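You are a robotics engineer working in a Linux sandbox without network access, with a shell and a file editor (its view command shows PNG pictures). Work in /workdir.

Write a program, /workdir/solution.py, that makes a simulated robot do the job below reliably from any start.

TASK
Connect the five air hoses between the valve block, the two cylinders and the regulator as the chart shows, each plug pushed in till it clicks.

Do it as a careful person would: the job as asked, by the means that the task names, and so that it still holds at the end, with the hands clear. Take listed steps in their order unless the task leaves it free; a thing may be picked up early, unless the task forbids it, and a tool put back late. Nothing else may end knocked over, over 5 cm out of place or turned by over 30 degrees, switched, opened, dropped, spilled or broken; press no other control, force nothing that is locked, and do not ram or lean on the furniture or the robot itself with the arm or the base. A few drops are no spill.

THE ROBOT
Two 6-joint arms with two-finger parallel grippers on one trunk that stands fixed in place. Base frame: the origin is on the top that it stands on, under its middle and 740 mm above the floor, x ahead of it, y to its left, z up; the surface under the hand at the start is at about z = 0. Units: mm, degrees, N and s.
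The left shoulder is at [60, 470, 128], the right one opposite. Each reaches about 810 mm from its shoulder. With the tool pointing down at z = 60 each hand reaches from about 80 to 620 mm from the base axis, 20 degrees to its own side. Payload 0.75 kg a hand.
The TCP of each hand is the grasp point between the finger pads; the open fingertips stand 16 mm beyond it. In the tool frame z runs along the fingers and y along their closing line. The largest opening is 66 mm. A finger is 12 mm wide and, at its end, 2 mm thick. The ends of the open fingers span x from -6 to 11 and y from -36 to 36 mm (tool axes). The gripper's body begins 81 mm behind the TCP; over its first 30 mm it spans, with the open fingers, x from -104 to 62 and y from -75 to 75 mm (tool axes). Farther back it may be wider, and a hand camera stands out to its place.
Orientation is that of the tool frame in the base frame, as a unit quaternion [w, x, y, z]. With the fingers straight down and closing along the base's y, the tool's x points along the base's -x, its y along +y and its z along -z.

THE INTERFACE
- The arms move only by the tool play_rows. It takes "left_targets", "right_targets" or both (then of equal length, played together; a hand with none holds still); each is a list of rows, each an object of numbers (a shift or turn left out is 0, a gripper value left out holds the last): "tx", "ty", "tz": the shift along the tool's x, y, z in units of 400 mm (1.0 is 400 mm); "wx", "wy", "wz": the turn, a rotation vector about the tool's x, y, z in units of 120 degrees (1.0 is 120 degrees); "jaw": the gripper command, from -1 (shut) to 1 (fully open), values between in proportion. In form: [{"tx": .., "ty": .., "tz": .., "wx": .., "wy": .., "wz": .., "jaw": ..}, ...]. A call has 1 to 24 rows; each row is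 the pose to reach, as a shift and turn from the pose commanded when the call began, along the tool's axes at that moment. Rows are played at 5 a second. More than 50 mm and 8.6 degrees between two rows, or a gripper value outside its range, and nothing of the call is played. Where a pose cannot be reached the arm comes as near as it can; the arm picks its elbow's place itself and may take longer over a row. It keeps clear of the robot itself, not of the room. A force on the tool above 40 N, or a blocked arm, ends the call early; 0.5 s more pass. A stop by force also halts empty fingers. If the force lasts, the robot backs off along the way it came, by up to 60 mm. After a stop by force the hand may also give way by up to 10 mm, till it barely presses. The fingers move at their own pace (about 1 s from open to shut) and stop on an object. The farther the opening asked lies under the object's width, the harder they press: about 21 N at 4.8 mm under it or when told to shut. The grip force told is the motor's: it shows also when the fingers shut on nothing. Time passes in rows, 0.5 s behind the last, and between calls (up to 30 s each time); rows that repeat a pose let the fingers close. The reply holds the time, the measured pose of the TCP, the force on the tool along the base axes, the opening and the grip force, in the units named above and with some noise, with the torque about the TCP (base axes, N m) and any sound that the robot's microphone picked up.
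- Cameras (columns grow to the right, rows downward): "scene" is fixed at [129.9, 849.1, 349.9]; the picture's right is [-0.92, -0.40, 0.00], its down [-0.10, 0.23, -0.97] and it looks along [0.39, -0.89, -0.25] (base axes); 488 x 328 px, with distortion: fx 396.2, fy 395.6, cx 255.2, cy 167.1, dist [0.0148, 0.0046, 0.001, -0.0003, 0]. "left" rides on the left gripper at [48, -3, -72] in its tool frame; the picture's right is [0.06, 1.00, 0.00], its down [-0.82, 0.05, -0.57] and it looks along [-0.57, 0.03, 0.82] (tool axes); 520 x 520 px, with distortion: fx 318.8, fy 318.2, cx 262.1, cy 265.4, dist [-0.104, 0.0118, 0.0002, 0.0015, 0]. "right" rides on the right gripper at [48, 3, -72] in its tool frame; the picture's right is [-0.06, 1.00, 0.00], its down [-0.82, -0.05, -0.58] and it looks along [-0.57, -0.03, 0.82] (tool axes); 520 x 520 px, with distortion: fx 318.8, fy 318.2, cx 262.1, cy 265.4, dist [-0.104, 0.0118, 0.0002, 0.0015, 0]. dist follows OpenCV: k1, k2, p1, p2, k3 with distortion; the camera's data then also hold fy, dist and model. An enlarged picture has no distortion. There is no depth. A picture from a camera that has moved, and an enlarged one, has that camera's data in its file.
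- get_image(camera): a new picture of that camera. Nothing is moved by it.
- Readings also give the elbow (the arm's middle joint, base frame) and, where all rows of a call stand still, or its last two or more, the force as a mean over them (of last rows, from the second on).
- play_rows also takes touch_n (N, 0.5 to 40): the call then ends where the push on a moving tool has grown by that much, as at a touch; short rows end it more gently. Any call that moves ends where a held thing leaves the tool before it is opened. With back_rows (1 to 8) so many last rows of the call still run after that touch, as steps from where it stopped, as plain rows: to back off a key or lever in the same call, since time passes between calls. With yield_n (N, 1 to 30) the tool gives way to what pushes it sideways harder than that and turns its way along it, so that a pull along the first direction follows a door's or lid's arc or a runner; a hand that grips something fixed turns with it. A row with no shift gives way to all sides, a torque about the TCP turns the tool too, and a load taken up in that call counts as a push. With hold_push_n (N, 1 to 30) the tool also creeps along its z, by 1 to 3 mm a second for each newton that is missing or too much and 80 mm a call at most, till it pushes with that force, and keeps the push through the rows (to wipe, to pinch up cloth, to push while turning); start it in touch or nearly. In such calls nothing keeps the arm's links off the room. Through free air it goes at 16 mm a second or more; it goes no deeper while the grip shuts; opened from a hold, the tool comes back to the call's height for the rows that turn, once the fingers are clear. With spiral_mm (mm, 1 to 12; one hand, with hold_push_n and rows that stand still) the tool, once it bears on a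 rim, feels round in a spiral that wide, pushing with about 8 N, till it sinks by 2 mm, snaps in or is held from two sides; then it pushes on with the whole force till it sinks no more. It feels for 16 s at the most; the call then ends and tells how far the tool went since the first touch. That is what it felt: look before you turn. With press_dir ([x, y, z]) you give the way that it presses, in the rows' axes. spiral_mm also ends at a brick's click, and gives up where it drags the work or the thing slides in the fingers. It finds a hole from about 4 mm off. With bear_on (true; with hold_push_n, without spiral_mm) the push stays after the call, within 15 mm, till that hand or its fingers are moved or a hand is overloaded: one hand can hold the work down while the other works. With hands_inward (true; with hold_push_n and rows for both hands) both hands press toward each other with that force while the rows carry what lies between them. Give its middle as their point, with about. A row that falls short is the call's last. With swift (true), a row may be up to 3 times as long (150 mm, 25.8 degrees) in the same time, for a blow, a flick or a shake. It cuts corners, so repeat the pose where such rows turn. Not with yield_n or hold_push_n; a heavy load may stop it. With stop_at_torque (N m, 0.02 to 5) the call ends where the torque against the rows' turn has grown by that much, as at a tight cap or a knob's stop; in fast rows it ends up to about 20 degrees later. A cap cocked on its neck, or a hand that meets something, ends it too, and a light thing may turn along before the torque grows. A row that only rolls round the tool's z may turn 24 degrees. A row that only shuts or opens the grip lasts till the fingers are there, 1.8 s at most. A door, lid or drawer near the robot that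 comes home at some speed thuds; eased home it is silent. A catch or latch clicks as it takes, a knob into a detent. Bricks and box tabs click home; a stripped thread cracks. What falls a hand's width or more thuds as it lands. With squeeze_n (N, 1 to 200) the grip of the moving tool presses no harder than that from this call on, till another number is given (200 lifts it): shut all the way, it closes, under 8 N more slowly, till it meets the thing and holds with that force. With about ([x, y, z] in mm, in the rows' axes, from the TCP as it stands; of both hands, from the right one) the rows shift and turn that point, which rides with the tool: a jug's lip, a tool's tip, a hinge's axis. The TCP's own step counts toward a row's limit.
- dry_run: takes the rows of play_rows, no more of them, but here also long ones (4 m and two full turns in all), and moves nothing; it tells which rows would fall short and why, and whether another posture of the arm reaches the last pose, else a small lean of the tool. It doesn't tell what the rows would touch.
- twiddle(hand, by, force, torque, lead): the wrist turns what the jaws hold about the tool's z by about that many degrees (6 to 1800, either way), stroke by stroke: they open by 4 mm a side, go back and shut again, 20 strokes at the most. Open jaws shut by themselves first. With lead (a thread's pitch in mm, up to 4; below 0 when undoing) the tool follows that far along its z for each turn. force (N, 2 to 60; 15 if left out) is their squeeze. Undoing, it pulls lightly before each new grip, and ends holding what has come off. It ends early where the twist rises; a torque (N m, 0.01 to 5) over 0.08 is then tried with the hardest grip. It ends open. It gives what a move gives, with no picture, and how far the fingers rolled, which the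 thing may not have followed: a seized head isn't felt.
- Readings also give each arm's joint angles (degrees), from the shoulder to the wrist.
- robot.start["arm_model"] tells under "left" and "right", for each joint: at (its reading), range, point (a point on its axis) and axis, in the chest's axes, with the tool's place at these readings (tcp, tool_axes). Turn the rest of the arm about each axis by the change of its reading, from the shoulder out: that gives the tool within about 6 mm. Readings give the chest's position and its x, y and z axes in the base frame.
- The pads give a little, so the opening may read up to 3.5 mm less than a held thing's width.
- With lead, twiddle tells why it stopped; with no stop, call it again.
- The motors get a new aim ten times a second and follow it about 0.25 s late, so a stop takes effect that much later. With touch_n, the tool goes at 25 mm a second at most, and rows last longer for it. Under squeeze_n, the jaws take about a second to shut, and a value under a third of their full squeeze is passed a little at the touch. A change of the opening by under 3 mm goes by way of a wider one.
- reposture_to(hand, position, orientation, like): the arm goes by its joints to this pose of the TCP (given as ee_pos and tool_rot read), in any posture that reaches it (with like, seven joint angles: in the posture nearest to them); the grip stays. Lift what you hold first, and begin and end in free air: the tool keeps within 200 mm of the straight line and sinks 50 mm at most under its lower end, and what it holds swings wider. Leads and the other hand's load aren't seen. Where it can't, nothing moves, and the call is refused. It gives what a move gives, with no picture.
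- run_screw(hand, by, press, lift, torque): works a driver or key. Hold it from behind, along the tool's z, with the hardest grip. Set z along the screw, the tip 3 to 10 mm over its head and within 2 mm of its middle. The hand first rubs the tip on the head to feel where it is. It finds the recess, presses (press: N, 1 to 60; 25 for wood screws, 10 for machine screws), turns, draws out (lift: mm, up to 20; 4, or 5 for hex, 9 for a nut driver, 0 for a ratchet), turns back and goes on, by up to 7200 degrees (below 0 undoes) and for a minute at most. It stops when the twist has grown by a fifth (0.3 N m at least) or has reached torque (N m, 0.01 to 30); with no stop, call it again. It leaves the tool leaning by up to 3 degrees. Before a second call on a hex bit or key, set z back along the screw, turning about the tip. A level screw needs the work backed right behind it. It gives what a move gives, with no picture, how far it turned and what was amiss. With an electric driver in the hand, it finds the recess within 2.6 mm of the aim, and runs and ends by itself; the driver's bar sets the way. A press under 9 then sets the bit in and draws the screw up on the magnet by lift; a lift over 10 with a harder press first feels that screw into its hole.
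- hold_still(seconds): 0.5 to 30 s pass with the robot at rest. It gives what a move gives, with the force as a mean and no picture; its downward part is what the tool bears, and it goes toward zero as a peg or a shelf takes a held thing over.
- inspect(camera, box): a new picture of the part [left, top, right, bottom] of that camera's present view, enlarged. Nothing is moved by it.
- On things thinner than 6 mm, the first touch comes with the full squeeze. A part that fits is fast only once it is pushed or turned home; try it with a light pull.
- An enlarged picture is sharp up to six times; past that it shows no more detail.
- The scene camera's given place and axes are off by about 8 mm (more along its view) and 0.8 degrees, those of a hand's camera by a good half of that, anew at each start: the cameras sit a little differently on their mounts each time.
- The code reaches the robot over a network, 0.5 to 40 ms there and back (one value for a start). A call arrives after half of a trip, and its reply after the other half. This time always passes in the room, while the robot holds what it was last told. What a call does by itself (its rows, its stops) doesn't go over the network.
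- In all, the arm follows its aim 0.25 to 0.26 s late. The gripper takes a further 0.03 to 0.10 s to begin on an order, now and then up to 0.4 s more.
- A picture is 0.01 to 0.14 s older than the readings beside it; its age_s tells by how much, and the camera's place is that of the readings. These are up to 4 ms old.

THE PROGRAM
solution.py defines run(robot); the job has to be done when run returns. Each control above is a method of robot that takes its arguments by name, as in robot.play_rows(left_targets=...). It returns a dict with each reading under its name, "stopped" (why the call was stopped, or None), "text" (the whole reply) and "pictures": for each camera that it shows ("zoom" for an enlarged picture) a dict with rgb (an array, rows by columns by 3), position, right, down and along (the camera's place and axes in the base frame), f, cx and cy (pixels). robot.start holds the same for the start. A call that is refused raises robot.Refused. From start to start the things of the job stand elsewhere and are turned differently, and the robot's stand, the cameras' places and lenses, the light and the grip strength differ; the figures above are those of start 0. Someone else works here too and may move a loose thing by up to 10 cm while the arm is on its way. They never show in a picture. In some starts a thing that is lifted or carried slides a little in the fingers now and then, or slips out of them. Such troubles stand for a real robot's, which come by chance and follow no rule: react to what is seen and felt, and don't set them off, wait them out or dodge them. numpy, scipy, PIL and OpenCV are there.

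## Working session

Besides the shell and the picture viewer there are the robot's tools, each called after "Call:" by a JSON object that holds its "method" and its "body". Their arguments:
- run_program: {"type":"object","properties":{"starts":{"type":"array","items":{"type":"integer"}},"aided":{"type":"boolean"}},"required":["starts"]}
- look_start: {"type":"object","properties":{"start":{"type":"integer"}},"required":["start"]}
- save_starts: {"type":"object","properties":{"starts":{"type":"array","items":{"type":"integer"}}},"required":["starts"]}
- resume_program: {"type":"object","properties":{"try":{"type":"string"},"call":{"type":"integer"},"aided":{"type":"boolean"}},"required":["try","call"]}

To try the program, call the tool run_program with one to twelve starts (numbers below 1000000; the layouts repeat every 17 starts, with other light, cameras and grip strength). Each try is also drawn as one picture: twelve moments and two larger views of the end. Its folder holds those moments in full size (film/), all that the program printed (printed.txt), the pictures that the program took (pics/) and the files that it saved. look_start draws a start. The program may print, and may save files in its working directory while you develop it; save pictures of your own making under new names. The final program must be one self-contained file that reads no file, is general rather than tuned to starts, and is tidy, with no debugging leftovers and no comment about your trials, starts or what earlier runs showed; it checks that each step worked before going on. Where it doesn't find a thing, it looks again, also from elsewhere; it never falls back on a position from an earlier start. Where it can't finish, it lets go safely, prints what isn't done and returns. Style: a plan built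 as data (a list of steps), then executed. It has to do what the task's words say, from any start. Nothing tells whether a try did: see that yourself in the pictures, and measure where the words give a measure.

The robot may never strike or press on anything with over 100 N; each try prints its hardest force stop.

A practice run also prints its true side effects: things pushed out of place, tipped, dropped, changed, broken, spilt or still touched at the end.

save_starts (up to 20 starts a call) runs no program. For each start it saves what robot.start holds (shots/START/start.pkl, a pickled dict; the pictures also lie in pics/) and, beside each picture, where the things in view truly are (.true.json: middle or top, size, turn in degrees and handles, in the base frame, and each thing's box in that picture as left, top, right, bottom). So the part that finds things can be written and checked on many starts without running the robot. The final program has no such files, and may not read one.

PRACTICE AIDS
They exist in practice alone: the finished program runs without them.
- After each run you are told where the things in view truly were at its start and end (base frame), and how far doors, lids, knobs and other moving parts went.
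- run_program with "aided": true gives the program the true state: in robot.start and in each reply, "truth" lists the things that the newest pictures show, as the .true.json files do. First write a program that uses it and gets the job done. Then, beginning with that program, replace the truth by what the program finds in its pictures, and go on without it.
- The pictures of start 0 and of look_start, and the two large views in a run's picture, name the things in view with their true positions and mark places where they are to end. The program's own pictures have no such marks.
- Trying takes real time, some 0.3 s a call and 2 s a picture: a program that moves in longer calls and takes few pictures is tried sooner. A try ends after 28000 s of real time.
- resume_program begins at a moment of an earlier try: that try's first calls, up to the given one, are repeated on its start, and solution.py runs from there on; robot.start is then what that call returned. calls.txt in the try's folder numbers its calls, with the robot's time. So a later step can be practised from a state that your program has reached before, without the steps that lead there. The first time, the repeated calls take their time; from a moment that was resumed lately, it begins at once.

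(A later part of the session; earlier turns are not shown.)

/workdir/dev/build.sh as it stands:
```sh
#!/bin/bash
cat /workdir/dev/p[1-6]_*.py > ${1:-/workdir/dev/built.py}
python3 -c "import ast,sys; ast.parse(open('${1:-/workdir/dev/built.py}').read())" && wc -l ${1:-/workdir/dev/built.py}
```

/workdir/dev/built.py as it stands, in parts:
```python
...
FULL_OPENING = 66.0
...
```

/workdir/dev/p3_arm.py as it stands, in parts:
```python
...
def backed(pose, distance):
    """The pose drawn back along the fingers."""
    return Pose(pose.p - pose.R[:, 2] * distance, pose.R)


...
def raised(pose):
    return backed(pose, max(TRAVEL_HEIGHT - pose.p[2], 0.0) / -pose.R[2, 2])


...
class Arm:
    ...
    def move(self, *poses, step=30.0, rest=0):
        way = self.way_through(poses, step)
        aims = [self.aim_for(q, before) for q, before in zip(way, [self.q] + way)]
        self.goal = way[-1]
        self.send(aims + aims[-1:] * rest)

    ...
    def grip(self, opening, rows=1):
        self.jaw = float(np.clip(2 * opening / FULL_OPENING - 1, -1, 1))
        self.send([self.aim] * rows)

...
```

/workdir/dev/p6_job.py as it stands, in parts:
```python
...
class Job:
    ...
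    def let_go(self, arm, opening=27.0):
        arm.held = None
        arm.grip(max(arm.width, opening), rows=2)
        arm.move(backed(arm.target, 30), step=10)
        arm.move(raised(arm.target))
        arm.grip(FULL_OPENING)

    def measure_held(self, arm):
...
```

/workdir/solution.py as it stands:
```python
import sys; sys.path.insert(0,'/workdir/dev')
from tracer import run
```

View /workdir/v/m.png

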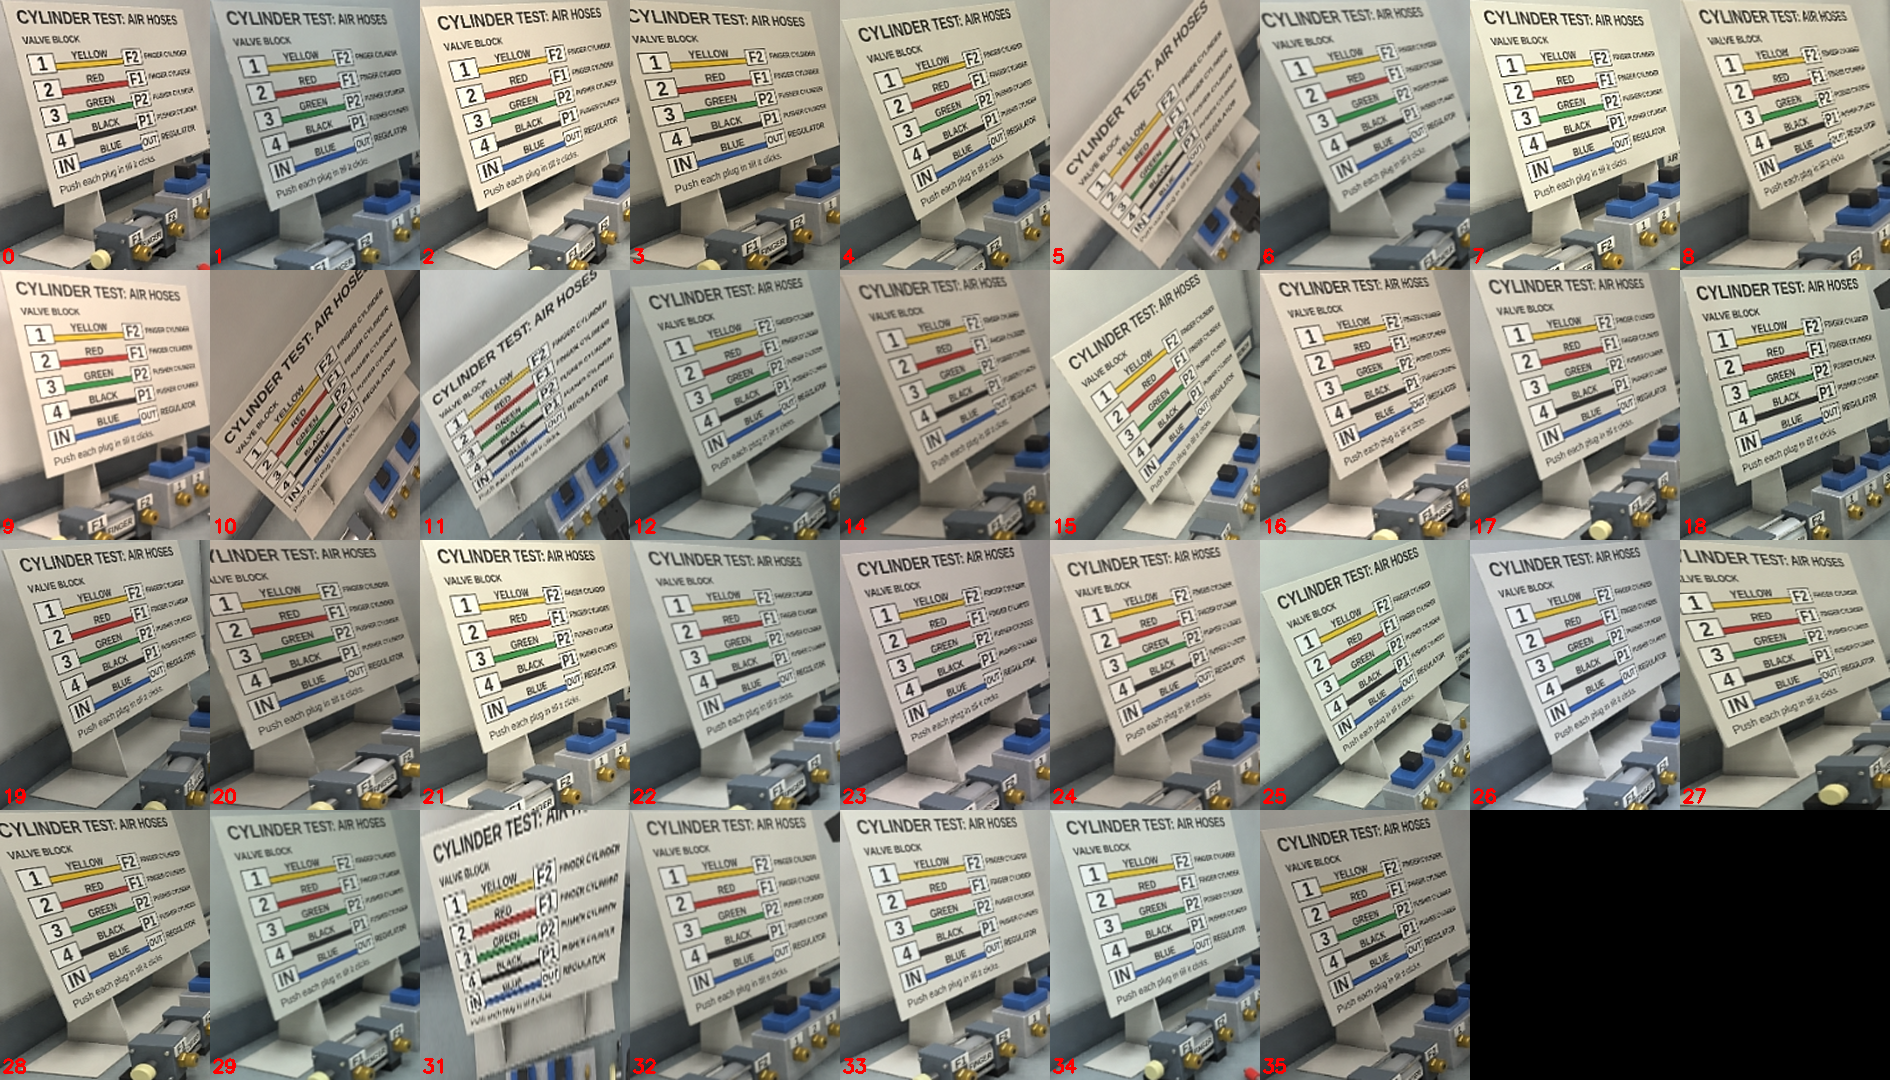

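```bash
cd /workdir; python3 - <<'E'
p='dev/p6_job.py'
s=open(p).read()
old="""        arm.move(backed(arm.target, 30), step=10)
        arm.move(raised(arm.target))
        arm.grip(FULL_OPENING)
"""
new="""        arm.move(raised(backed(arm.target, 30)), step=10)
        arm.grip(FULL_OPENING)
"""
assert s.count(old)==1
open(p,'w').write(s.replace(old,new))
E
dev/build.sh /workdir/solution.py; awk 'length>120' solution.py | wc -l; grep -nE "open\(|pickle|truth|import |imwrite|sleep" solution.py; python3 -m pyflakes solution.py 2>&1 | head; mkdir -p dev/old/v25; cp dev/p[1-6]_*.py dev/old/v25/; cp solution.py dev/old/solution_v25.py
```

```text
1784 /workdir/solution.py
0
2:from collections import namedtuple
3:from itertools import combinations
5:import cv2
6:import numpy as np
7:from scipy.spatial.transform import Rotation
python3.13: No module named pyflakes
```

Call:
{"method": "run_program", "body": {"starts": [10201,10204,10206,10208,10211,10212,10202,10205,10209,10215,10216,10203]}}

```text
start 10201: the program ran to its end; ended at 802 s after 656 calls; force stops 0; side effects: none; picture: runs/029_start10201/film.png
truly, at the start (base frame, mm): red air hose middle [342.0, 340.0, 4.0]; red hose plug middle [477.0, 341.0, 9.0], turned -108.0 degrees; red hose plug middle [451.0, 261.0, 9.0], turned -108.0 degrees; yellow air hose middle [268.0, 95.0, 4.0]; yellow hose plug middle [391.0, 148.0, 9.0], turned -85.0 degrees; yellow hose plug middle [398.0, 64.0, 9.0], turned -85.0 degrees; green air hose middle [229.0, -208.0, 4.0]; green hose plug middle [311.0, -102.0, 9.0], turned -56.0 degrees; green hose plug middle [358.0, -171.0, 9.0], turned -56.0 degrees; black air hose middle [325.0, -43.0, 4.0]; black hose plug middle [451.0, -13.0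, 9.0], turned -90.0 degrees; black hose plug middle [452.0, -97.0, 9.0], turned -90.0 degrees; blue air hose middle [314.0, -314.0, 4.0]; blue hose plug middle [446.0, -287.0, 9.0], turned -97.0 degrees; blue hose plug middle [436.0, -370.0, 9.0], turned -97.0 degrees; hose chart middle [710.0, 34.0, 197.0], turned -89.0 degrees
truly, at the end (base frame, mm): red air hose middle [379.0, 205.0, 26.0]; red hose plug middle [496.0, 315.0, 45.0], turned -90.0 degrees; red hose plug middle [496.0, 95.0, 45.0], turned -90.0 degrees; yellow air hose middle [371.0, 190.0, 24.0]; yellow hose plug middle [496.0, 225.0, 45.0], turned -90.0 degrees; green air hose middle [396.0, -112.0, 31.0]; green hose plug middle [495.0, 44.0, 45.0], turned -87.0 degrees; green hose plug middle [496.0, -270.0, 45.0], turned -91.0 degrees; black air hose middle [374.0, -79.0, 22.0]; black hose plug middle [496.0, -5.0, 44.0], turned -89.0 degrees; black hose plug middle [495.0, -170.0, 45.0], turned -90.0 degrees; blue air hose middle [393.0, -205.0, 31.0]; blue hose plug middle [496.0, -55.0, 45.0], turned -90.0 degrees; blue hose plug middle [496.0, -355.0, 45.0], turned -91.0 degrees
The black plug clicked into port P1.
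The black plug clicked into port 4.
The green plug clicked into port P2.
The green plug clicked into port 3.
The red plug clicked into port F1.
The red plug clicked into port 2.
The yellow plug clicked into port F2.
The yellow plug clicked into port 1.
The blue plug clicked into port OUT.
The blue plug clicked into port IN.
All five hoses are connected.

start 10204: the program ran to its end; ended at 765 s after 600 calls; force stops 0; side effects: none; picture: runs/029_start10204/film.png
truly, at the start (base frame, mm): red air hose middle [305.0, 184.0, 5.0]; red hose plug middle [376.0, 291.0, 9.0], turned -57.0 degrees; red hose plug middle [431.0, 239.0, 9.0], turned -48.0 degrees; yellow air hose middle [315.0, 144.0, 7.0]; yellow hose plug middle [452.0, 156.0, 8.0], turned -101.0 degrees; yellow hose plug middle [427.0, 85.0, 8.0], turned -97.0 degrees; green air hose middle [222.0, -119.0, 4.0]; green hose plug middle [326.0, -35.0, 9.0], turned -69.0 degrees; green hose plug middle [356.0, -114.0, 9.0], turned -69.0 degrees; black air hose middle [349.0, 26.0, 7.0]; black hose plug middle [480.0, 28.0, 9.0], turned -105.0 degrees; black hose plug middle [458.0, -53.0, 9.0], turned -105.0 degrees; blue air hose middle [356.0, -322.0, 4.0]; blue hose plug middle [442.0, -220.0, 9.0], turned -58.0 degrees; blue hose plug middle [486.0, -291.0, 9.0], turned -58.0 degrees; hose chart middle [696.0, 40.0, 197.0], turned -85.0 degrees
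truly, at the end (base frame, mm): red air hose middle [380.0, 206.0, 23.0]; red hose plug middle [496.0, 315.0, 45.0], turned -89.0 degrees; red hose plug middle [496.0, 95.0, 45.0], turned -90.0 degrees; yellow air hose middle [371.0, 187.0, 25.0]; yellow hose plug middle [496.0, 225.0, 45.0], turned -90.0 degrees; yellow hose plug middle [496.0, 145.0, 45.0], turned -90.0 degrees; green air hose middle [396.0, -111.0, 30.0]; green hose plug middle [496.0, 45.0, 45.0], turned -89.0 degrees; green hose plug middle [496.0, -269.0, 45.0], turned -92.0 degrees; black air hose middle [385.0, -116.0, 24.0]; black hose plug middle [496.0, -6.0, 45.0], turned -88.0 degrees; black hose plug middle [496.0, -170.0, 44.0], turned -91.0 degrees; blue air hose middle [394.0, -206.0, 27.0]; blue hose plug middle [496.0, -55.0, 45.0], turned -90.0 degrees; blue hose plug middle [496.0, -355.0, 45.0], turned -91.0 degrees
The black plug clicked into port P1.
The black plug clicked into port 4.
The green plug clicked into port P2.
The green plug clicked into port 3.
The red plug clicked into port F1.
The red plug clicked into port 2.
The yellow plug clicked into port F2.
The yellow plug clicked into port 1.
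The blue plug clicked into port OUT.
The blue plug clicked into port IN.
All five hoses are connected.

start 10206: the program ran to its end; ended at 780 s after 651 calls; force stops 0; side effects: none; picture: runs/029_start10206/film.png
truly, at the start (base frame, mm): red air hose middle [320.0, 238.0, 4.0]; red hose plug middle [421.0, 326.0, 9.0], turned -68.0 degrees; red hose plug middle [453.0, 248.0, 9.0], turned -68.0 degrees; yellow air hose middle [248.0, 89.0, 4.0]; yellow hose plug middle [371.0, 142.0, 9.0], turned -85.0 degrees; yellow hose plug middle [379.0, 58.0, 9.0], turned -85.0 degrees; green air hose middle [282.0, -159.0, 6.0]; green hose plug middle [402.0, -99.0, 9.0], turned -80.0 degrees; green hose plug middle [415.0, -182.0, 8.0], turned -82.0 degrees; black air hose middle [361.0, -91.0, 4.0]; black hose plug middle [480.0, -28.0, 9.0], turned -80.0 degrees; black hose plug middle [494.0, -111.0, 9.0], turned -80.0 degrees; blue air hose middle [298.0, -391.0, 4.0]; blue hose plug middle [400.0, -304.0, 9.0], turned -68.0 degrees; blue hose plug middle [432.0, -382.0, 9.0], turned -68.0 degrees; hose chart middle [708.0, 47.0, 197.0], turned -88.0 degrees
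truly, at the end (base frame, mm): red air hose middle [380.0, 206.0, 23.0]; red hose plug middle [496.0, 315.0, 45.0], turned -90.0 degrees; red hose plug middle [496.0, 95.0, 45.0], turned -90.0 degrees; yellow air hose middle [371.0, 186.0, 25.0]; yellow hose plug middle [496.0, 225.0, 45.0], turned -90.0 degrees; yellow hose plug middle [497.0, 145.0, 45.0], turned -90.0 degrees; green air hose middle [396.0, -112.0, 31.0]; green hose plug middle [496.0, 44.0, 45.0], turned -87.0 degrees; green hose plug middle [496.0, -270.0, 45.0], turned -91.0 degrees; black air hose middle [375.0, -87.0, 23.0]; black hose plug middle [496.0, -5.0, 45.0], turned -90.0 degrees; black hose plug middle [496.0, -170.0, 45.0], turned -90.0 degrees; blue air hose middle [393.0, -205.0, 32.0]; blue hose plug middle [496.0, -55.0, 45.0], turned -90.0 degrees; blue hose plug middle [496.0, -355.0, 45.0], turned -91.0 degrees
The green plug clicked into port P2.
The green plug clicked into port 3.
The black plug clicked into port P1.
The black plug clicked into port 4.
The red plug clicked into port F1.
The red plug clicked into port 2.
The yellow plug clicked into port F2.
The yellow plug clicked into port 1.
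The blue plug clicked into port OUT.
The blue plug clicked into port IN.
All five hoses are connected.

start 10208: the program ran to its end; ended at 827 s after 663 calls; force stops 0; side effects: none; picture: runs/029_start10208/film.png
truly, at the start (base frame, mm): red air hose middle [303.0, 237.0, 4.0]; red hose plug middle [428.0, 286.0, 9.0], turned -87.0 degrees; red hose plug middle [433.0, 202.0, 9.0], turned -87.0 degrees; yellow air hose middle [287.0, 108.0, 4.0]; yellow hose plug middle [416.0, 154.0, 9.0], turned -87.0 degrees; yellow hose plug middle [412.0, 84.0, 9.0], turned -79.0 degrees; green air hose middle [235.0, -215.0, 9.0]; green hose plug middle [307.0, -101.0, 9.0], turned -53.0 degrees; green hose plug middle [370.0, -182.0, 9.0], turned -60.0 degrees; black air hose middle [291.0, 7.0, 5.0]; black hose plug middle [416.0, -5.0, 8.0], turned -113.0 degrees; black hose plug middle [410.0, -45.0, 8.0], turned -98.0 degrees; blue air hose middle [229.0, -248.0, 4.0]; blue hose plug middle [353.0, -299.0, 9.0], turned -129.0 degrees; blue hose plug middle [313.0, -344.0, 9.0], turned -119.0 degrees; hose chart middle [715.0, -53.0, 197.0], turned -89.0 degrees
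truly, at the end (base frame, mm): red air hose middle [379.0, 205.0, 26.0]; red hose plug middle [496.0, 315.0, 45.0], turned -89.0 degrees; red hose plug middle [496.0, 95.0, 45.0], turned -90.0 degrees; yellow air hose middle [371.0, 190.0, 24.0]; yellow hose plug middle [496.0, 225.0, 45.0], turned -90.0 degrees; yellow hose plug middle [496.0, 145.0, 45.0], turned -90.0 degrees; green air hose middle [397.0, -111.0, 31.0]; green hose plug middle [496.0, 44.0, 45.0], turned -88.0 degrees; green hose plug middle [496.0, -270.0, 45.0], turned -91.0 degrees; black air hose middle [375.0, -86.0, 23.0]; black hose plug middle [496.0, -5.0, 45.0], turned -90.0 degrees; black hose plug middle [496.0, -170.0, 45.0], turned -90.0 degrees; blue air hose middle [392.0, -206.0, 32.0]; blue hose plug middle [496.0, -56.0, 45.0], turned -89.0 degrees; blue hose plug middle [496.0, -355.0, 45.0], turned -91.0 degrees
The black plug clicked into port P1.
The black plug clicked into port 4.
The green plug clicked into port P2.
The green plug clicked into port 3.
The red plug clicked into port F1.
The red plug clicked into port 2.
The yellow plug clicked into port F2.
The yellow plug clicked into port 1.
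The blue plug clicked into port OUT.
Setback with the blue hose: something keeps the fingers from the blue plug
The blue plug clicked into port IN.
All five hoses are connected.

start 10211: the program ran to its end; ended at 711 s after 591 calls; force stops 0; side effects: none; picture: runs/029_start10211/film.png
truly, at the start (base frame, mm): red air hose middle [272.0, 239.0, 4.0]; red hose plug middle [399.0, 285.0, 9.0], turned -89.0 degrees; red hose plug middle [401.0, 201.0, 9.0], turned -89.0 degrees; yellow air hose middle [282.0, 20.0, 4.0]; yellow hose plug middle [379.0, 113.0, 9.0], turned -65.0 degrees; yellow hose plug middle [415.0, 37.0, 9.0], turned -65.0 degrees; green air hose middle [283.0, -151.0, 4.0]; green hose plug middle [415.0, -180.0, 9.0], turned -120.0 degrees; green hose plug middle [372.0, -252.0, 9.0], turned -120.0 degrees; black air hose middle [353.0, -128.0, 12.0]; black hose plug middle [474.0, -78.0, 8.0], turned -84.0 degrees; black hose plug middle [482.0, -161.0, 9.0], turned -85.0 degrees; blue air hose middle [304.0, -359.0, 4.0]; blue hose plug middle [438.0, -349.0, 9.0], turned -104.0 degrees; blue hose plug middle [418.0, -430.0, 9.0], turned -104.0 degrees; hose chart middle [689.0, 54.0, 197.0], turned -93.0 degrees
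truly, at the end (base frame, mm): red air hose middle [379.0, 156.0, 26.0]; red hose plug middle [496.0, 265.0, 45.0], turned -90.0 degrees; red hose plug middle [496.0, 46.0, 45.0], turned -92.0 degrees; yellow air hose middle [371.0, 141.0, 24.0]; yellow hose plug middle [496.0, 175.0, 45.0], turned -90.0 degrees; yellow hose plug middle [496.0, 95.0, 45.0], turned -90.0 degrees; green air hose middle [399.0, -160.0, 27.0]; green hose plug middle [496.0, -5.0, 45.0], turned -89.0 degrees; green hose plug middle [496.0, -319.0, 44.0], turned -92.0 degrees; black air hose middle [375.0, -136.0, 25.0]; black hose plug middle [496.0, -55.0, 45.0], turned -90.0 degrees; blue air hose middle [392.0, -255.0, 36.0]; blue hose plug middle [496.0, -105.0, 45.0], turned -89.0 degrees; blue hose plug middle [496.0, -404.0, 45.0], turned -92.0 degrees
The black plug clicked into port P1.
The black plug clicked into port 4.
The green plug clicked into port P2.
The green plug clicked into port 3.
The red plug clicked into port F1.
The red plug clicked into port 2.
The yellow plug clicked into port F2.
The yellow plug clicked into port 1.
The blue plug clicked into port OUT.
The blue plug clicked into port IN.
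All five hoses are connected.

start 10212: the program ran to its end; ended at 747 s after 611 calls; force stops 0; side effects: none; picture: runs/029_start10212/film.png
truly, at the start (base frame, mm): red air hose middle [259.0, 224.0, 4.0]; red hose plug middle [364.0, 309.0, 9.0], turned -69.0 degrees; red hose plug middle [393.0, 230.0, 9.0], turned -69.0 degrees; yellow air hose middle [279.0, 118.0, 4.0]; yellow hose plug middle [404.0, 166.0, 9.0], turned -87.0 degrees; yellow hose plug middle [408.0, 82.0, 9.0], turned -87.0 degrees; green air hose middle [233.0, -85.0, 4.0]; green hose plug middle [366.0, -105.0, 9.0], turned -117.0 degrees; green hose plug middle [328.0, -180.0, 9.0], turned -117.0 degrees; black air hose middle [348.0, -4.0, 4.0]; black hose plug middle [482.0, 11.0, 9.0], turned -102.0 degrees; black hose plug middle [464.0, -71.0, 9.0], turned -102.0 degrees; blue air hose middle [305.0, -315.0, 4.0]; blue hose plug middle [436.0, -284.0, 9.0], turned -95.0 degrees; blue hose plug middle [429.0, -368.0, 9.0], turned -95.0 degrees; hose chart middle [704.0, 100.0, 197.0], turned -87.0 degrees
truly, at the end (base frame, mm): red air hose middle [379.0, 205.0, 26.0]; red hose plug middle [496.0, 315.0, 45.0], turned -90.0 degrees; red hose plug middle [496.0, 95.0, 45.0], turned -90.0 degrees; yellow air hose middle [371.0, 192.0, 24.0]; yellow hose plug middle [496.0, 225.0, 45.0], turned -90.0 degrees; yellow hose plug middle [496.0, 145.0, 45.0], turned -90.0 degrees; green air hose middle [397.0, -111.0, 27.0]; green hose plug middle [496.0, 45.0, 45.0], turned -89.0 degrees; green hose plug middle [496.0, -269.0, 45.0], turned -93.0 degrees; black air hose middle [374.0, -87.0, 22.0]; black hose plug middle [496.0, -5.0, 45.0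], turned -90.0 degrees; black hose plug middle [496.0, -170.0, 45.0], turned -91.0 degrees; blue air hose middle [393.0, -205.0, 31.0]; blue hose plug middle [496.0, -55.0, 45.0], turned -89.0 degrees; blue hose plug middle [496.0, -355.0, 45.0], turned -90.0 degrees
The black plug clicked into port P1.
The black plug clicked into port 4.
The green plug clicked into port P2.
The green plug clicked into port 3.
The red plug clicked into port F1.
The red plug clicked into port 2.
The yellow plug clicked into port F2.
The yellow plug clicked into port 1.
The blue plug clicked into port OUT.
The blue plug clicked into port IN.
All five hoses are connected.

start 10202: the program ran to its end; ended at 774 s after 612 calls; force stops 0; side effects: none; picture: runs/029_start10202/film.png
truly, at the start (base frame, mm): red air hose middle [332.0, 227.0, 4.0]; red hose plug middle [464.0, 250.0, 9.0], turned -98.0 degrees; red hose plug middle [452.0, 167.0, 9.0], turned -98.0 degrees; yellow air hose middle [253.0, -31.0, 4.0]; yellow hose plug middle [382.0, 8.0, 9.0], turned -91.0 degrees; yellow hose plug middle [380.0, -79.0, 9.0], turned -91.0 degrees; green air hose middle [316.0, -255.0, 4.0]; green hose plug middle [429.0, -182.0, 9.0], turned -76.0 degrees; green hose plug middle [450.0, -264.0, 9.0], turned -76.0 degrees; black air hose middle [342.0, -108.0, 5.0]; black hose plug middle [458.0, -48.0, 8.0], turned -81.0 degrees; black hose plug middle [478.0, -132.0, 8.0], turned -85.0 degrees; blue air hose middle [314.0, -429.0, 4.0]; blue hose plug middle [425.0, -353.0, 9.0], turned -74.0 degrees; blue hose plug middle [448.0, -434.0, 9.0], turned -74.0 degrees; hose chart middle [692.0, 43.0, 197.0], turned -97.0 degrees
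truly, at the end (base frame, mm): red air hose middle [380.0, 156.0, 23.0]; red hose plug middle [496.0, 265.0, 45.0], turned -90.0 degrees; red hose plug middle [496.0, 45.0, 45.0], turned -90.0 degrees; yellow air hose middle [371.0, 135.0, 24.0]; yellow hose plug middle [496.0, 175.0, 45.0], turned -90.0 degrees; yellow hose plug middle [496.0, 95.0, 45.0], turned -89.0 degrees; green air hose middle [397.0, -163.0, 28.0]; green hose plug middle [496.0, -6.0, 45.0], turned -88.0 degrees; green hose plug middle [496.0, -320.0, 45.0], turned -91.0 degrees; black air hose middle [374.0, -138.0, 22.0]; black hose plug middle [496.0, -55.0, 45.0], turned -90.0 degrees; black hose plug middle [496.0, -220.0, 45.0], turned -90.0 degrees; blue air hose middle [393.0, -257.0, 32.0]; blue hose plug middle [496.0, -106.0, 45.0], turned -88.0 degrees; blue hose plug middle [496.0, -405.0, 45.0], turned -90.0 degrees
The black plug clicked into port P1.
The black plug clicked into port 4.
Setback with the green hose: the plug sits too askew in the fingers for port P2
The green plug clicked into port P2.
The green plug clicked into port 3.
The red plug clicked into port F1.
The red plug clicked into port 2.
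The yellow plug clicked into port F2.
The yellow plug clicked into port 1.
The blue plug clicked into port OUT.
The blue plug clicked into port IN.
All five hoses are connected.

start 10205: the program ran to its end; ended at 770 s after 628 calls; force stops 0; side effects: none; picture: runs/029_start10205/film.png
truly, at the start (base frame, mm): red air hose middle [306.0, 317.0, 4.0]; red hose plug middle [440.0, 324.0, 9.0], turned -105.0 degrees; red hose plug middle [418.0, 243.0, 9.0], turned -105.0 degrees; yellow air hose middle [311.0, 195.0, 4.0]; yellow hose plug middle [440.0, 159.0, 9.0], turned -124.0 degrees; yellow hose plug middle [393.0, 89.0, 9.0], turned -124.0 degrees; green air hose middle [234.0, -108.0, 4.0]; green hose plug middle [368.0, -119.0, 9.0], turned -113.0 degrees; green hose plug middle [335.0, -196.0, 9.0], turned -113.0 degrees; black air hose middle [355.0, -156.0, 8.0]; black hose plug middle [446.0, -60.0, 9.0], turned -60.0 degrees; black hose plug middle [487.0, -134.0, 9.0], turned -60.0 degrees; blue air hose middle [316.0, -308.0, 4.0]; blue hose plug middle [445.0, -272.0, 9.0], turned -93.0 degrees; hose chart middle [698.0, 64.0, 197.0], turned -89.0 degrees
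truly, at the end (base frame, mm): red air hose middle [379.0, 205.0, 26.0]; red hose plug middle [496.0, 315.0, 45.0], turned -90.0 degrees; red hose plug middle [496.0, 95.0, 45.0], turned -90.0 degrees; yellow air hose middle [372.0, 192.0, 24.0]; yellow hose plug middle [496.0, 225.0, 45.0], turned -90.0 degrees; green air hose middle [396.0, -112.0, 29.0]; green hose plug middle [496.0, 44.0, 45.0], turned -88.0 degrees; green hose plug middle [496.0, -269.0, 45.0], turned -92.0 degrees; black air hose middle [375.0, -86.0, 23.0]; black hose plug middle [496.0, -5.0, 45.0], turned -90.0 degrees; black hose plug middle [496.0, -170.0, 45.0], turned -90.0 degrees; blue air hose middle [393.0, -205.0, 31.0]; blue hose plug middle [496.0, -55.0, 45.0], turned -89.0 degrees; blue hose plug middle [496.0, -355.0, 45.0], turned -90.0 degrees
The black plug clicked into port P1.
The black plug clicked into port 4.
The green plug clicked into port P2.
The green plug clicked into port 3.
The red plug clicked into port F1.
The red plug clicked into port 2.
The yellow plug clicked into port F2.
The yellow plug clicked into port 1.
The blue plug clicked into port OUT.
The blue plug clicked into port IN.
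All five hoses are connected.

start 10209: the program ran to its end; ended at 698 s after 557 calls; force stops 0; side effects: none; picture: runs/029_start10209/film.png
truly, at the start (base frame, mm): red air hose middle [293.0, 203.0, 6.0]; red hose plug middle [390.0, 301.0, 9.0], turned -61.0 degrees; red hose plug middle [423.0, 222.0, 9.0], turned -62.0 degrees; yellow air hose middle [317.0, 110.0, 6.0]; yellow hose plug middle [439.0, 142.0, 8.0], turned -98.0 degrees; yellow hose plug middle [448.0, 60.0, 9.0], turned -95.0 degrees; green air hose middle [329.0, -174.0, 4.0]; green hose plug middle [450.0, -121.0, 9.0], turned -88.0 degrees; green hose plug middle [461.0, -205.0, 9.0], turned -84.0 degrees; black air hose middle [367.0, 20.0, 6.0]; black hose plug middle [477.0, 99.0, 9.0], turned -74.0 degrees; black hose plug middle [502.0, 16.0, 9.0], turned -73.0 degrees; blue air hose middle [240.0, -190.0, 6.0]; blue hose plug middle [360.0, -213.0, 14.0], turned -119.0 degrees; blue hose plug middle [362.0, -239.0, 9.0], turned -98.0 degrees; hose chart middle [703.0, 70.0, 197.0], turned -90.0 degrees
truly, at the end (base frame, mm): red air hose middle [380.0, 206.0, 23.0]; red hose plug middle [496.0, 315.0, 45.0], turned -90.0 degrees; red hose plug middle [496.0, 95.0, 45.0], turned -91.0 degrees; yellow air hose middle [371.0, 187.0, 25.0]; yellow hose plug middle [496.0, 225.0, 45.0], turned -90.0 degrees; green air hose middle [398.0, -112.0, 27.0]; green hose plug middle [496.0, 45.0, 45.0], turned -89.0 degrees; green hose plug middle [496.0, -270.0, 45.0], turned -91.0 degrees; black air hose middle [374.0, -88.0, 24.0]; black hose plug middle [496.0, -5.0, 45.0], turned -90.0 degrees; black hose plug middle [496.0, -170.0, 45.0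], turned -91.0 degrees; blue air hose middle [394.0, -205.0, 28.0]; blue hose plug middle [496.0, -55.0, 45.0], turned -90.0 degrees; blue hose plug middle [496.0, -355.0, 45.0], turned -91.0 degrees
The black plug clicked into port P1.
The black plug clicked into port 4.
The red plug clicked into port F1.
The red plug clicked into port 2.
The yellow plug clicked into port F2.
The yellow plug clicked into port 1.
The blue plug clicked into port OUT.
The green plug clicked into port P2.
The green plug clicked into port 3.
The blue plug clicked into port IN.
All five hoses are connected.

start 10215: the program ran to its end; ended at 764 s after 622 calls; force stops 0; side effects: none; picture: runs/029_start10215/film.png
truly, at the start (base frame, mm): red air hose middle [326.0, 220.0, 4.0]; red hose plug middle [433.0, 295.0, 9.0], turned -77.0 degrees; red hose plug middle [463.0, 216.0, 9.0], turned -73.0 degrees; yellow air hose middle [333.0, 206.0, 9.0]; yellow hose plug middle [435.0, 135.0, 9.0], turned -144.0 degrees; yellow hose plug middle [399.0, 86.0, 9.0], turned -138.0 degrees; green air hose middle [272.0, -54.0, 4.0]; green hose plug middle [403.0, -24.0, 9.0], turned -95.0 degrees; green hose plug middle [395.0, -107.0, 9.0], turned -95.0 degrees; black air hose middle [368.0, -70.0, 11.0]; black hose plug middle [501.0, -91.0, 9.0], turned -119.0 degrees; black hose plug middle [460.0, -164.0, 8.0], turned -119.0 degrees; blue air hose middle [242.0, -307.0, 4.0]; blue hose plug middle [368.0, -261.0, 9.0], turned -88.0 degrees; blue hose plug middle [371.0, -345.0, 9.0], turned -88.0 degrees; hose chart middle [692.0, 5.0, 197.0], turned -91.0 degrees
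truly, at the end (base frame, mm): red air hose middle [379.0, 206.0, 25.0]; red hose plug middle [496.0, 315.0, 45.0], turned -90.0 degrees; red hose plug middle [496.0, 95.0, 45.0], turned -90.0 degrees; yellow air hose middle [372.0, 185.0, 22.0]; yellow hose plug middle [496.0, 225.0, 44.0], turned -90.0 degrees; yellow hose plug middle [496.0, 145.0, 45.0], turned -90.0 degrees; green air hose middle [395.0, -112.0, 35.0]; green hose plug middle [496.0, 44.0, 45.0], turned -88.0 degrees; green hose plug middle [496.0, -270.0, 45.0], turned -91.0 degrees; black air hose middle [375.0, -95.0, 24.0]; black hose plug middle [496.0, -6.0, 45.0], turned -88.0 degrees; black hose plug middle [496.0, -170.0, 45.0], turned -90.0 degrees; blue air hose middle [392.0, -205.0, 34.0]; blue hose plug middle [496.0, -55.0, 45.0], turned -90.0 degrees; blue hose plug middle [496.0, -355.0, 45.0], turned -91.0 degrees
The black plug clicked into port P1.
The black plug clicked into port 4.
The green plug clicked into port P2.
The green plug clicked into port 3.
The yellow plug clicked into port F2.
The yellow plug clicked into port 1.
The red plug clicked into port F1.
The red plug clicked into port 2.
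The blue plug clicked into port OUT.
The blue plug clicked into port IN.
All five hoses are connected.

start 10216: the program ran to its end; ended at 667 s after 531 calls; force stops 0; side effects: none; picture: runs/029_start10216/film.png
truly, at the start (base frame, mm): red air hose middle [328.0, 143.0, 6.0]; red hose plug middle [413.0, 243.0, 8.0], turned -59.0 degrees; red hose plug middle [457.0, 184.0, 8.0], turned -56.0 degrees; yellow air hose middle [271.0, 59.0, 5.0]; yellow hose plug middle [404.0, 48.0, 9.0], turned -112.0 degrees; yellow hose plug middle [376.0, -24.0, 9.0], turned -111.0 degrees; green air hose middle [367.0, -311.0, 4.0]; green hose plug middle [483.0, -244.0, 9.0], turned -78.0 degrees; green hose plug middle [500.0, -327.0, 9.0], turned -78.0 degrees; black air hose middle [335.0, -161.0, 4.0]; black hose plug middle [461.0, -116.0, 9.0], turned -89.0 degrees; black hose plug middle [463.0, -200.0, 9.0], turned -89.0 degrees; blue air hose middle [190.0, -329.0, 5.0]; blue hose plug middle [324.0, -335.0, 9.0], turned -111.0 degrees; blue hose plug middle [294.0, -414.0, 9.0], turned -111.0 degrees; hose chart middle [691.0, -11.0, 197.0], turned -87.0 degrees
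truly, at the end (base frame, mm): red air hose middle [378.0, 105.0, 35.0]; red hose plug middle [496.0, 215.0, 45.0], turned -90.0 degrees; red hose plug middle [496.0, -5.0, 45.0], turned -91.0 degrees; yellow air hose middle [394.0, 47.0, 29.0]; yellow hose plug middle [496.0, 124.0, 45.0], turned -88.0 degrees; yellow hose plug middle [496.0, 45.0, 45.0], turned -90.0 degrees; green air hose middle [398.0, -212.0, 27.0]; green hose plug middle [496.0, -55.0, 45.0], turned -90.0 degrees; green hose plug middle [496.0, -370.0, 45.0], turned -91.0 degrees; black air hose middle [374.0, -187.0, 23.0]; black hose plug middle [496.0, -105.0, 45.0], turned -90.0 degrees; black hose plug middle [496.0, -270.0, 45.0], turned -91.0 degrees; blue air hose middle [394.0, -305.0, 27.0]; blue hose plug middle [496.0, -155.0, 45.0], turned -90.0 degrees; blue hose plug middle [496.0, -455.0, 45.0], turned -90.0 degrees
The black plug clicked into port P1.
The black plug clicked into port 4.
The yellow plug clicked into port F2.
The yellow plug clicked into port 1.
The red plug clicked into port F1.
The red plug clicked into port 2.
The blue plug clicked into port OUT.
The green plug clicked into port P2.
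The green plug clicked into port 3.
The blue plug clicked into port IN.
All five hoses are connected.

start 10203: the program ran to its end; ended at 826 s after 665 calls; force stops 0; side effects: none; picture: runs/029_start10203/film.png
truly, at the start (base frame, mm): red air hose middle [197.0, 53.0, 4.0]; red hose plug middle [293.0, 148.0, 9.0], turned -64.0 degrees; red hose plug middle [330.0, 72.0, 9.0], turned -64.0 degrees; yellow air hose middle [313.0, 129.0, 10.0]; yellow hose plug middle [447.0, 113.0, 9.0], turned -121.0 degrees; yellow hose plug middle [404.0, 41.0, 9.0], turned -121.0 degrees; green air hose middle [183.0, -123.0, 5.0]; green hose plug middle [313.0, -91.0, 9.0], turned -94.0 degrees; green hose plug middle [307.0, -175.0, 9.0], turned -95.0 degrees; black air hose middle [330.0, -179.0, 4.0]; black hose plug middle [434.0, -94.0, 9.0], turned -69.0 degrees; black hose plug middle [464.0, -173.0, 9.0], turned -69.0 degrees; blue air hose middle [273.0, -384.0, 4.0]; blue hose plug middle [400.0, -339.0, 9.0], turned -88.0 degrees; blue hose plug middle [402.0, -423.0, 9.0], turned -88.0 degrees; hose chart middle [709.0, 39.0, 197.0], turned -90.0 degrees
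truly, at the end (base frame, mm): red air hose middle [379.0, 154.0, 31.0]; red hose plug middle [496.0, 265.0, 45.0], turned -90.0 degrees; red hose plug middle [496.0, 45.0, 45.0], turned -90.0 degrees; yellow air hose middle [376.0, 120.0, 25.0]; yellow hose plug middle [496.0, 175.0, 45.0], turned -90.0 degrees; yellow hose plug middle [496.0, 95.0, 45.0], turned -90.0 degrees; green air hose middle [396.0, -162.0, 32.0]; green hose plug middle [496.0, -5.0, 45.0], turned -89.0 degrees; green hose plug middle [496.0, -320.0, 45.0], turned -91.0 degrees; black air hose middle [375.0, -139.0, 22.0]; black hose plug middle [496.0, -55.0, 45.0], turned -90.0 degrees; black hose plug middle [496.0, -220.0, 45.0], turned -90.0 degrees; blue air hose middle [392.0, -255.0, 32.0]; blue hose plug middle [496.0, -106.0, 45.0], turned -89.0 degrees; blue hose plug middle [496.0, -405.0, 45.0], turned -91.0 degrees
The green plug clicked into port P2.
The green plug clicked into port 3.
The black plug clicked into port P1.
The black plug clicked into port 4.
The yellow plug clicked into port F2.
The yellow plug clicked into port 1.
The red plug clicked into port F1.
The red plug clicked into port 2.
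The blue plug clicked into port OUT.
The blue plug clicked into port IN.
All five hoses are connected.
```

```bash
cd /workdir; cat > /tmp/v.py <<'E'
import sys,glob,cv2,numpy as np
order=["F1","F2","1","2","3","4","IN","P1","P2","OUT"]
tiles=[]
for a in sys.argv[1:]:
    run,port=a.split(':')
    pics=sorted(glob.glob(f'runs/{run}/pics/*.png')+glob.glob(f'runs/{run}/pics/*.jpg'))[-10:]
    im=cv2.imread(pics[order.index(port)])
    im=cv2.resize(im,(480,480))
    cv2.putText(im,a,(4,470),0,0.7,(0,0,255),2)
    tiles.append(im)
while len(tiles)%4: tiles.append(np.zeros_like(tiles[0]))
cv2.imwrite('v/m.png',np.vstack([np.hstack(tiles[i:i+4]) for i in range(0,len(tiles),4)]))
E
python3 /tmp/v.py 029_start10201:1 029_start10205:1 029_start10209:1 029_start10211:P1; ls runs/029_start10201; for r in runs/029*; do echo $r $(grep -ioE "thud|pop|slip[a-z]*|left the tool" $r/calls.txt | sort | uniq -c | tr '\n' ' '); done; head -c 600 runs/029_start10201/calls.txt
```

```text
calls.txt
film
film.png
pics
printed.txt
solution.py
runs/029_start10201
runs/029_start10202
runs/029_start10203
runs/029_start10204
runs/029_start10205
runs/029_start10206
runs/029_start10208
runs/029_start10209
runs/029_start10211
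runs/029_start10212
runs/029_start10215
runs/029_start10216
1 3.1 s play_rows
2 5.3 s play_rows
3 5.3 s get_image
4 7.3 s play_rows
5 7.3 s get_image
6 10.3 s play_rows
7 10.3 s get_image
8 12.6 s play_rows
9 12.7 s get_image
10 15.6 s play_rows
11 15.6 s get_image
12 17.7 s play_rows
13 17.8 s get_image
14 19.9 s play_rows
15 19.9 s get_image
16 21.9 s play_rows
17 21.9 s get_image
18 24.2 s play_rows
19 24.2 s get_image
20 27.0 s play_rows
21 27.0 s get_image
22 30.5 s play_rows
23 33.4 s play_rows
24 33.5 s get_image
25 35.4 s play_rows
26 35.4 s get_image
27 38.8 s play_rows
28 38.8 s get_image
29 41.1 s play_rows
30 41.2 s get_image
31 44.1 s play
```

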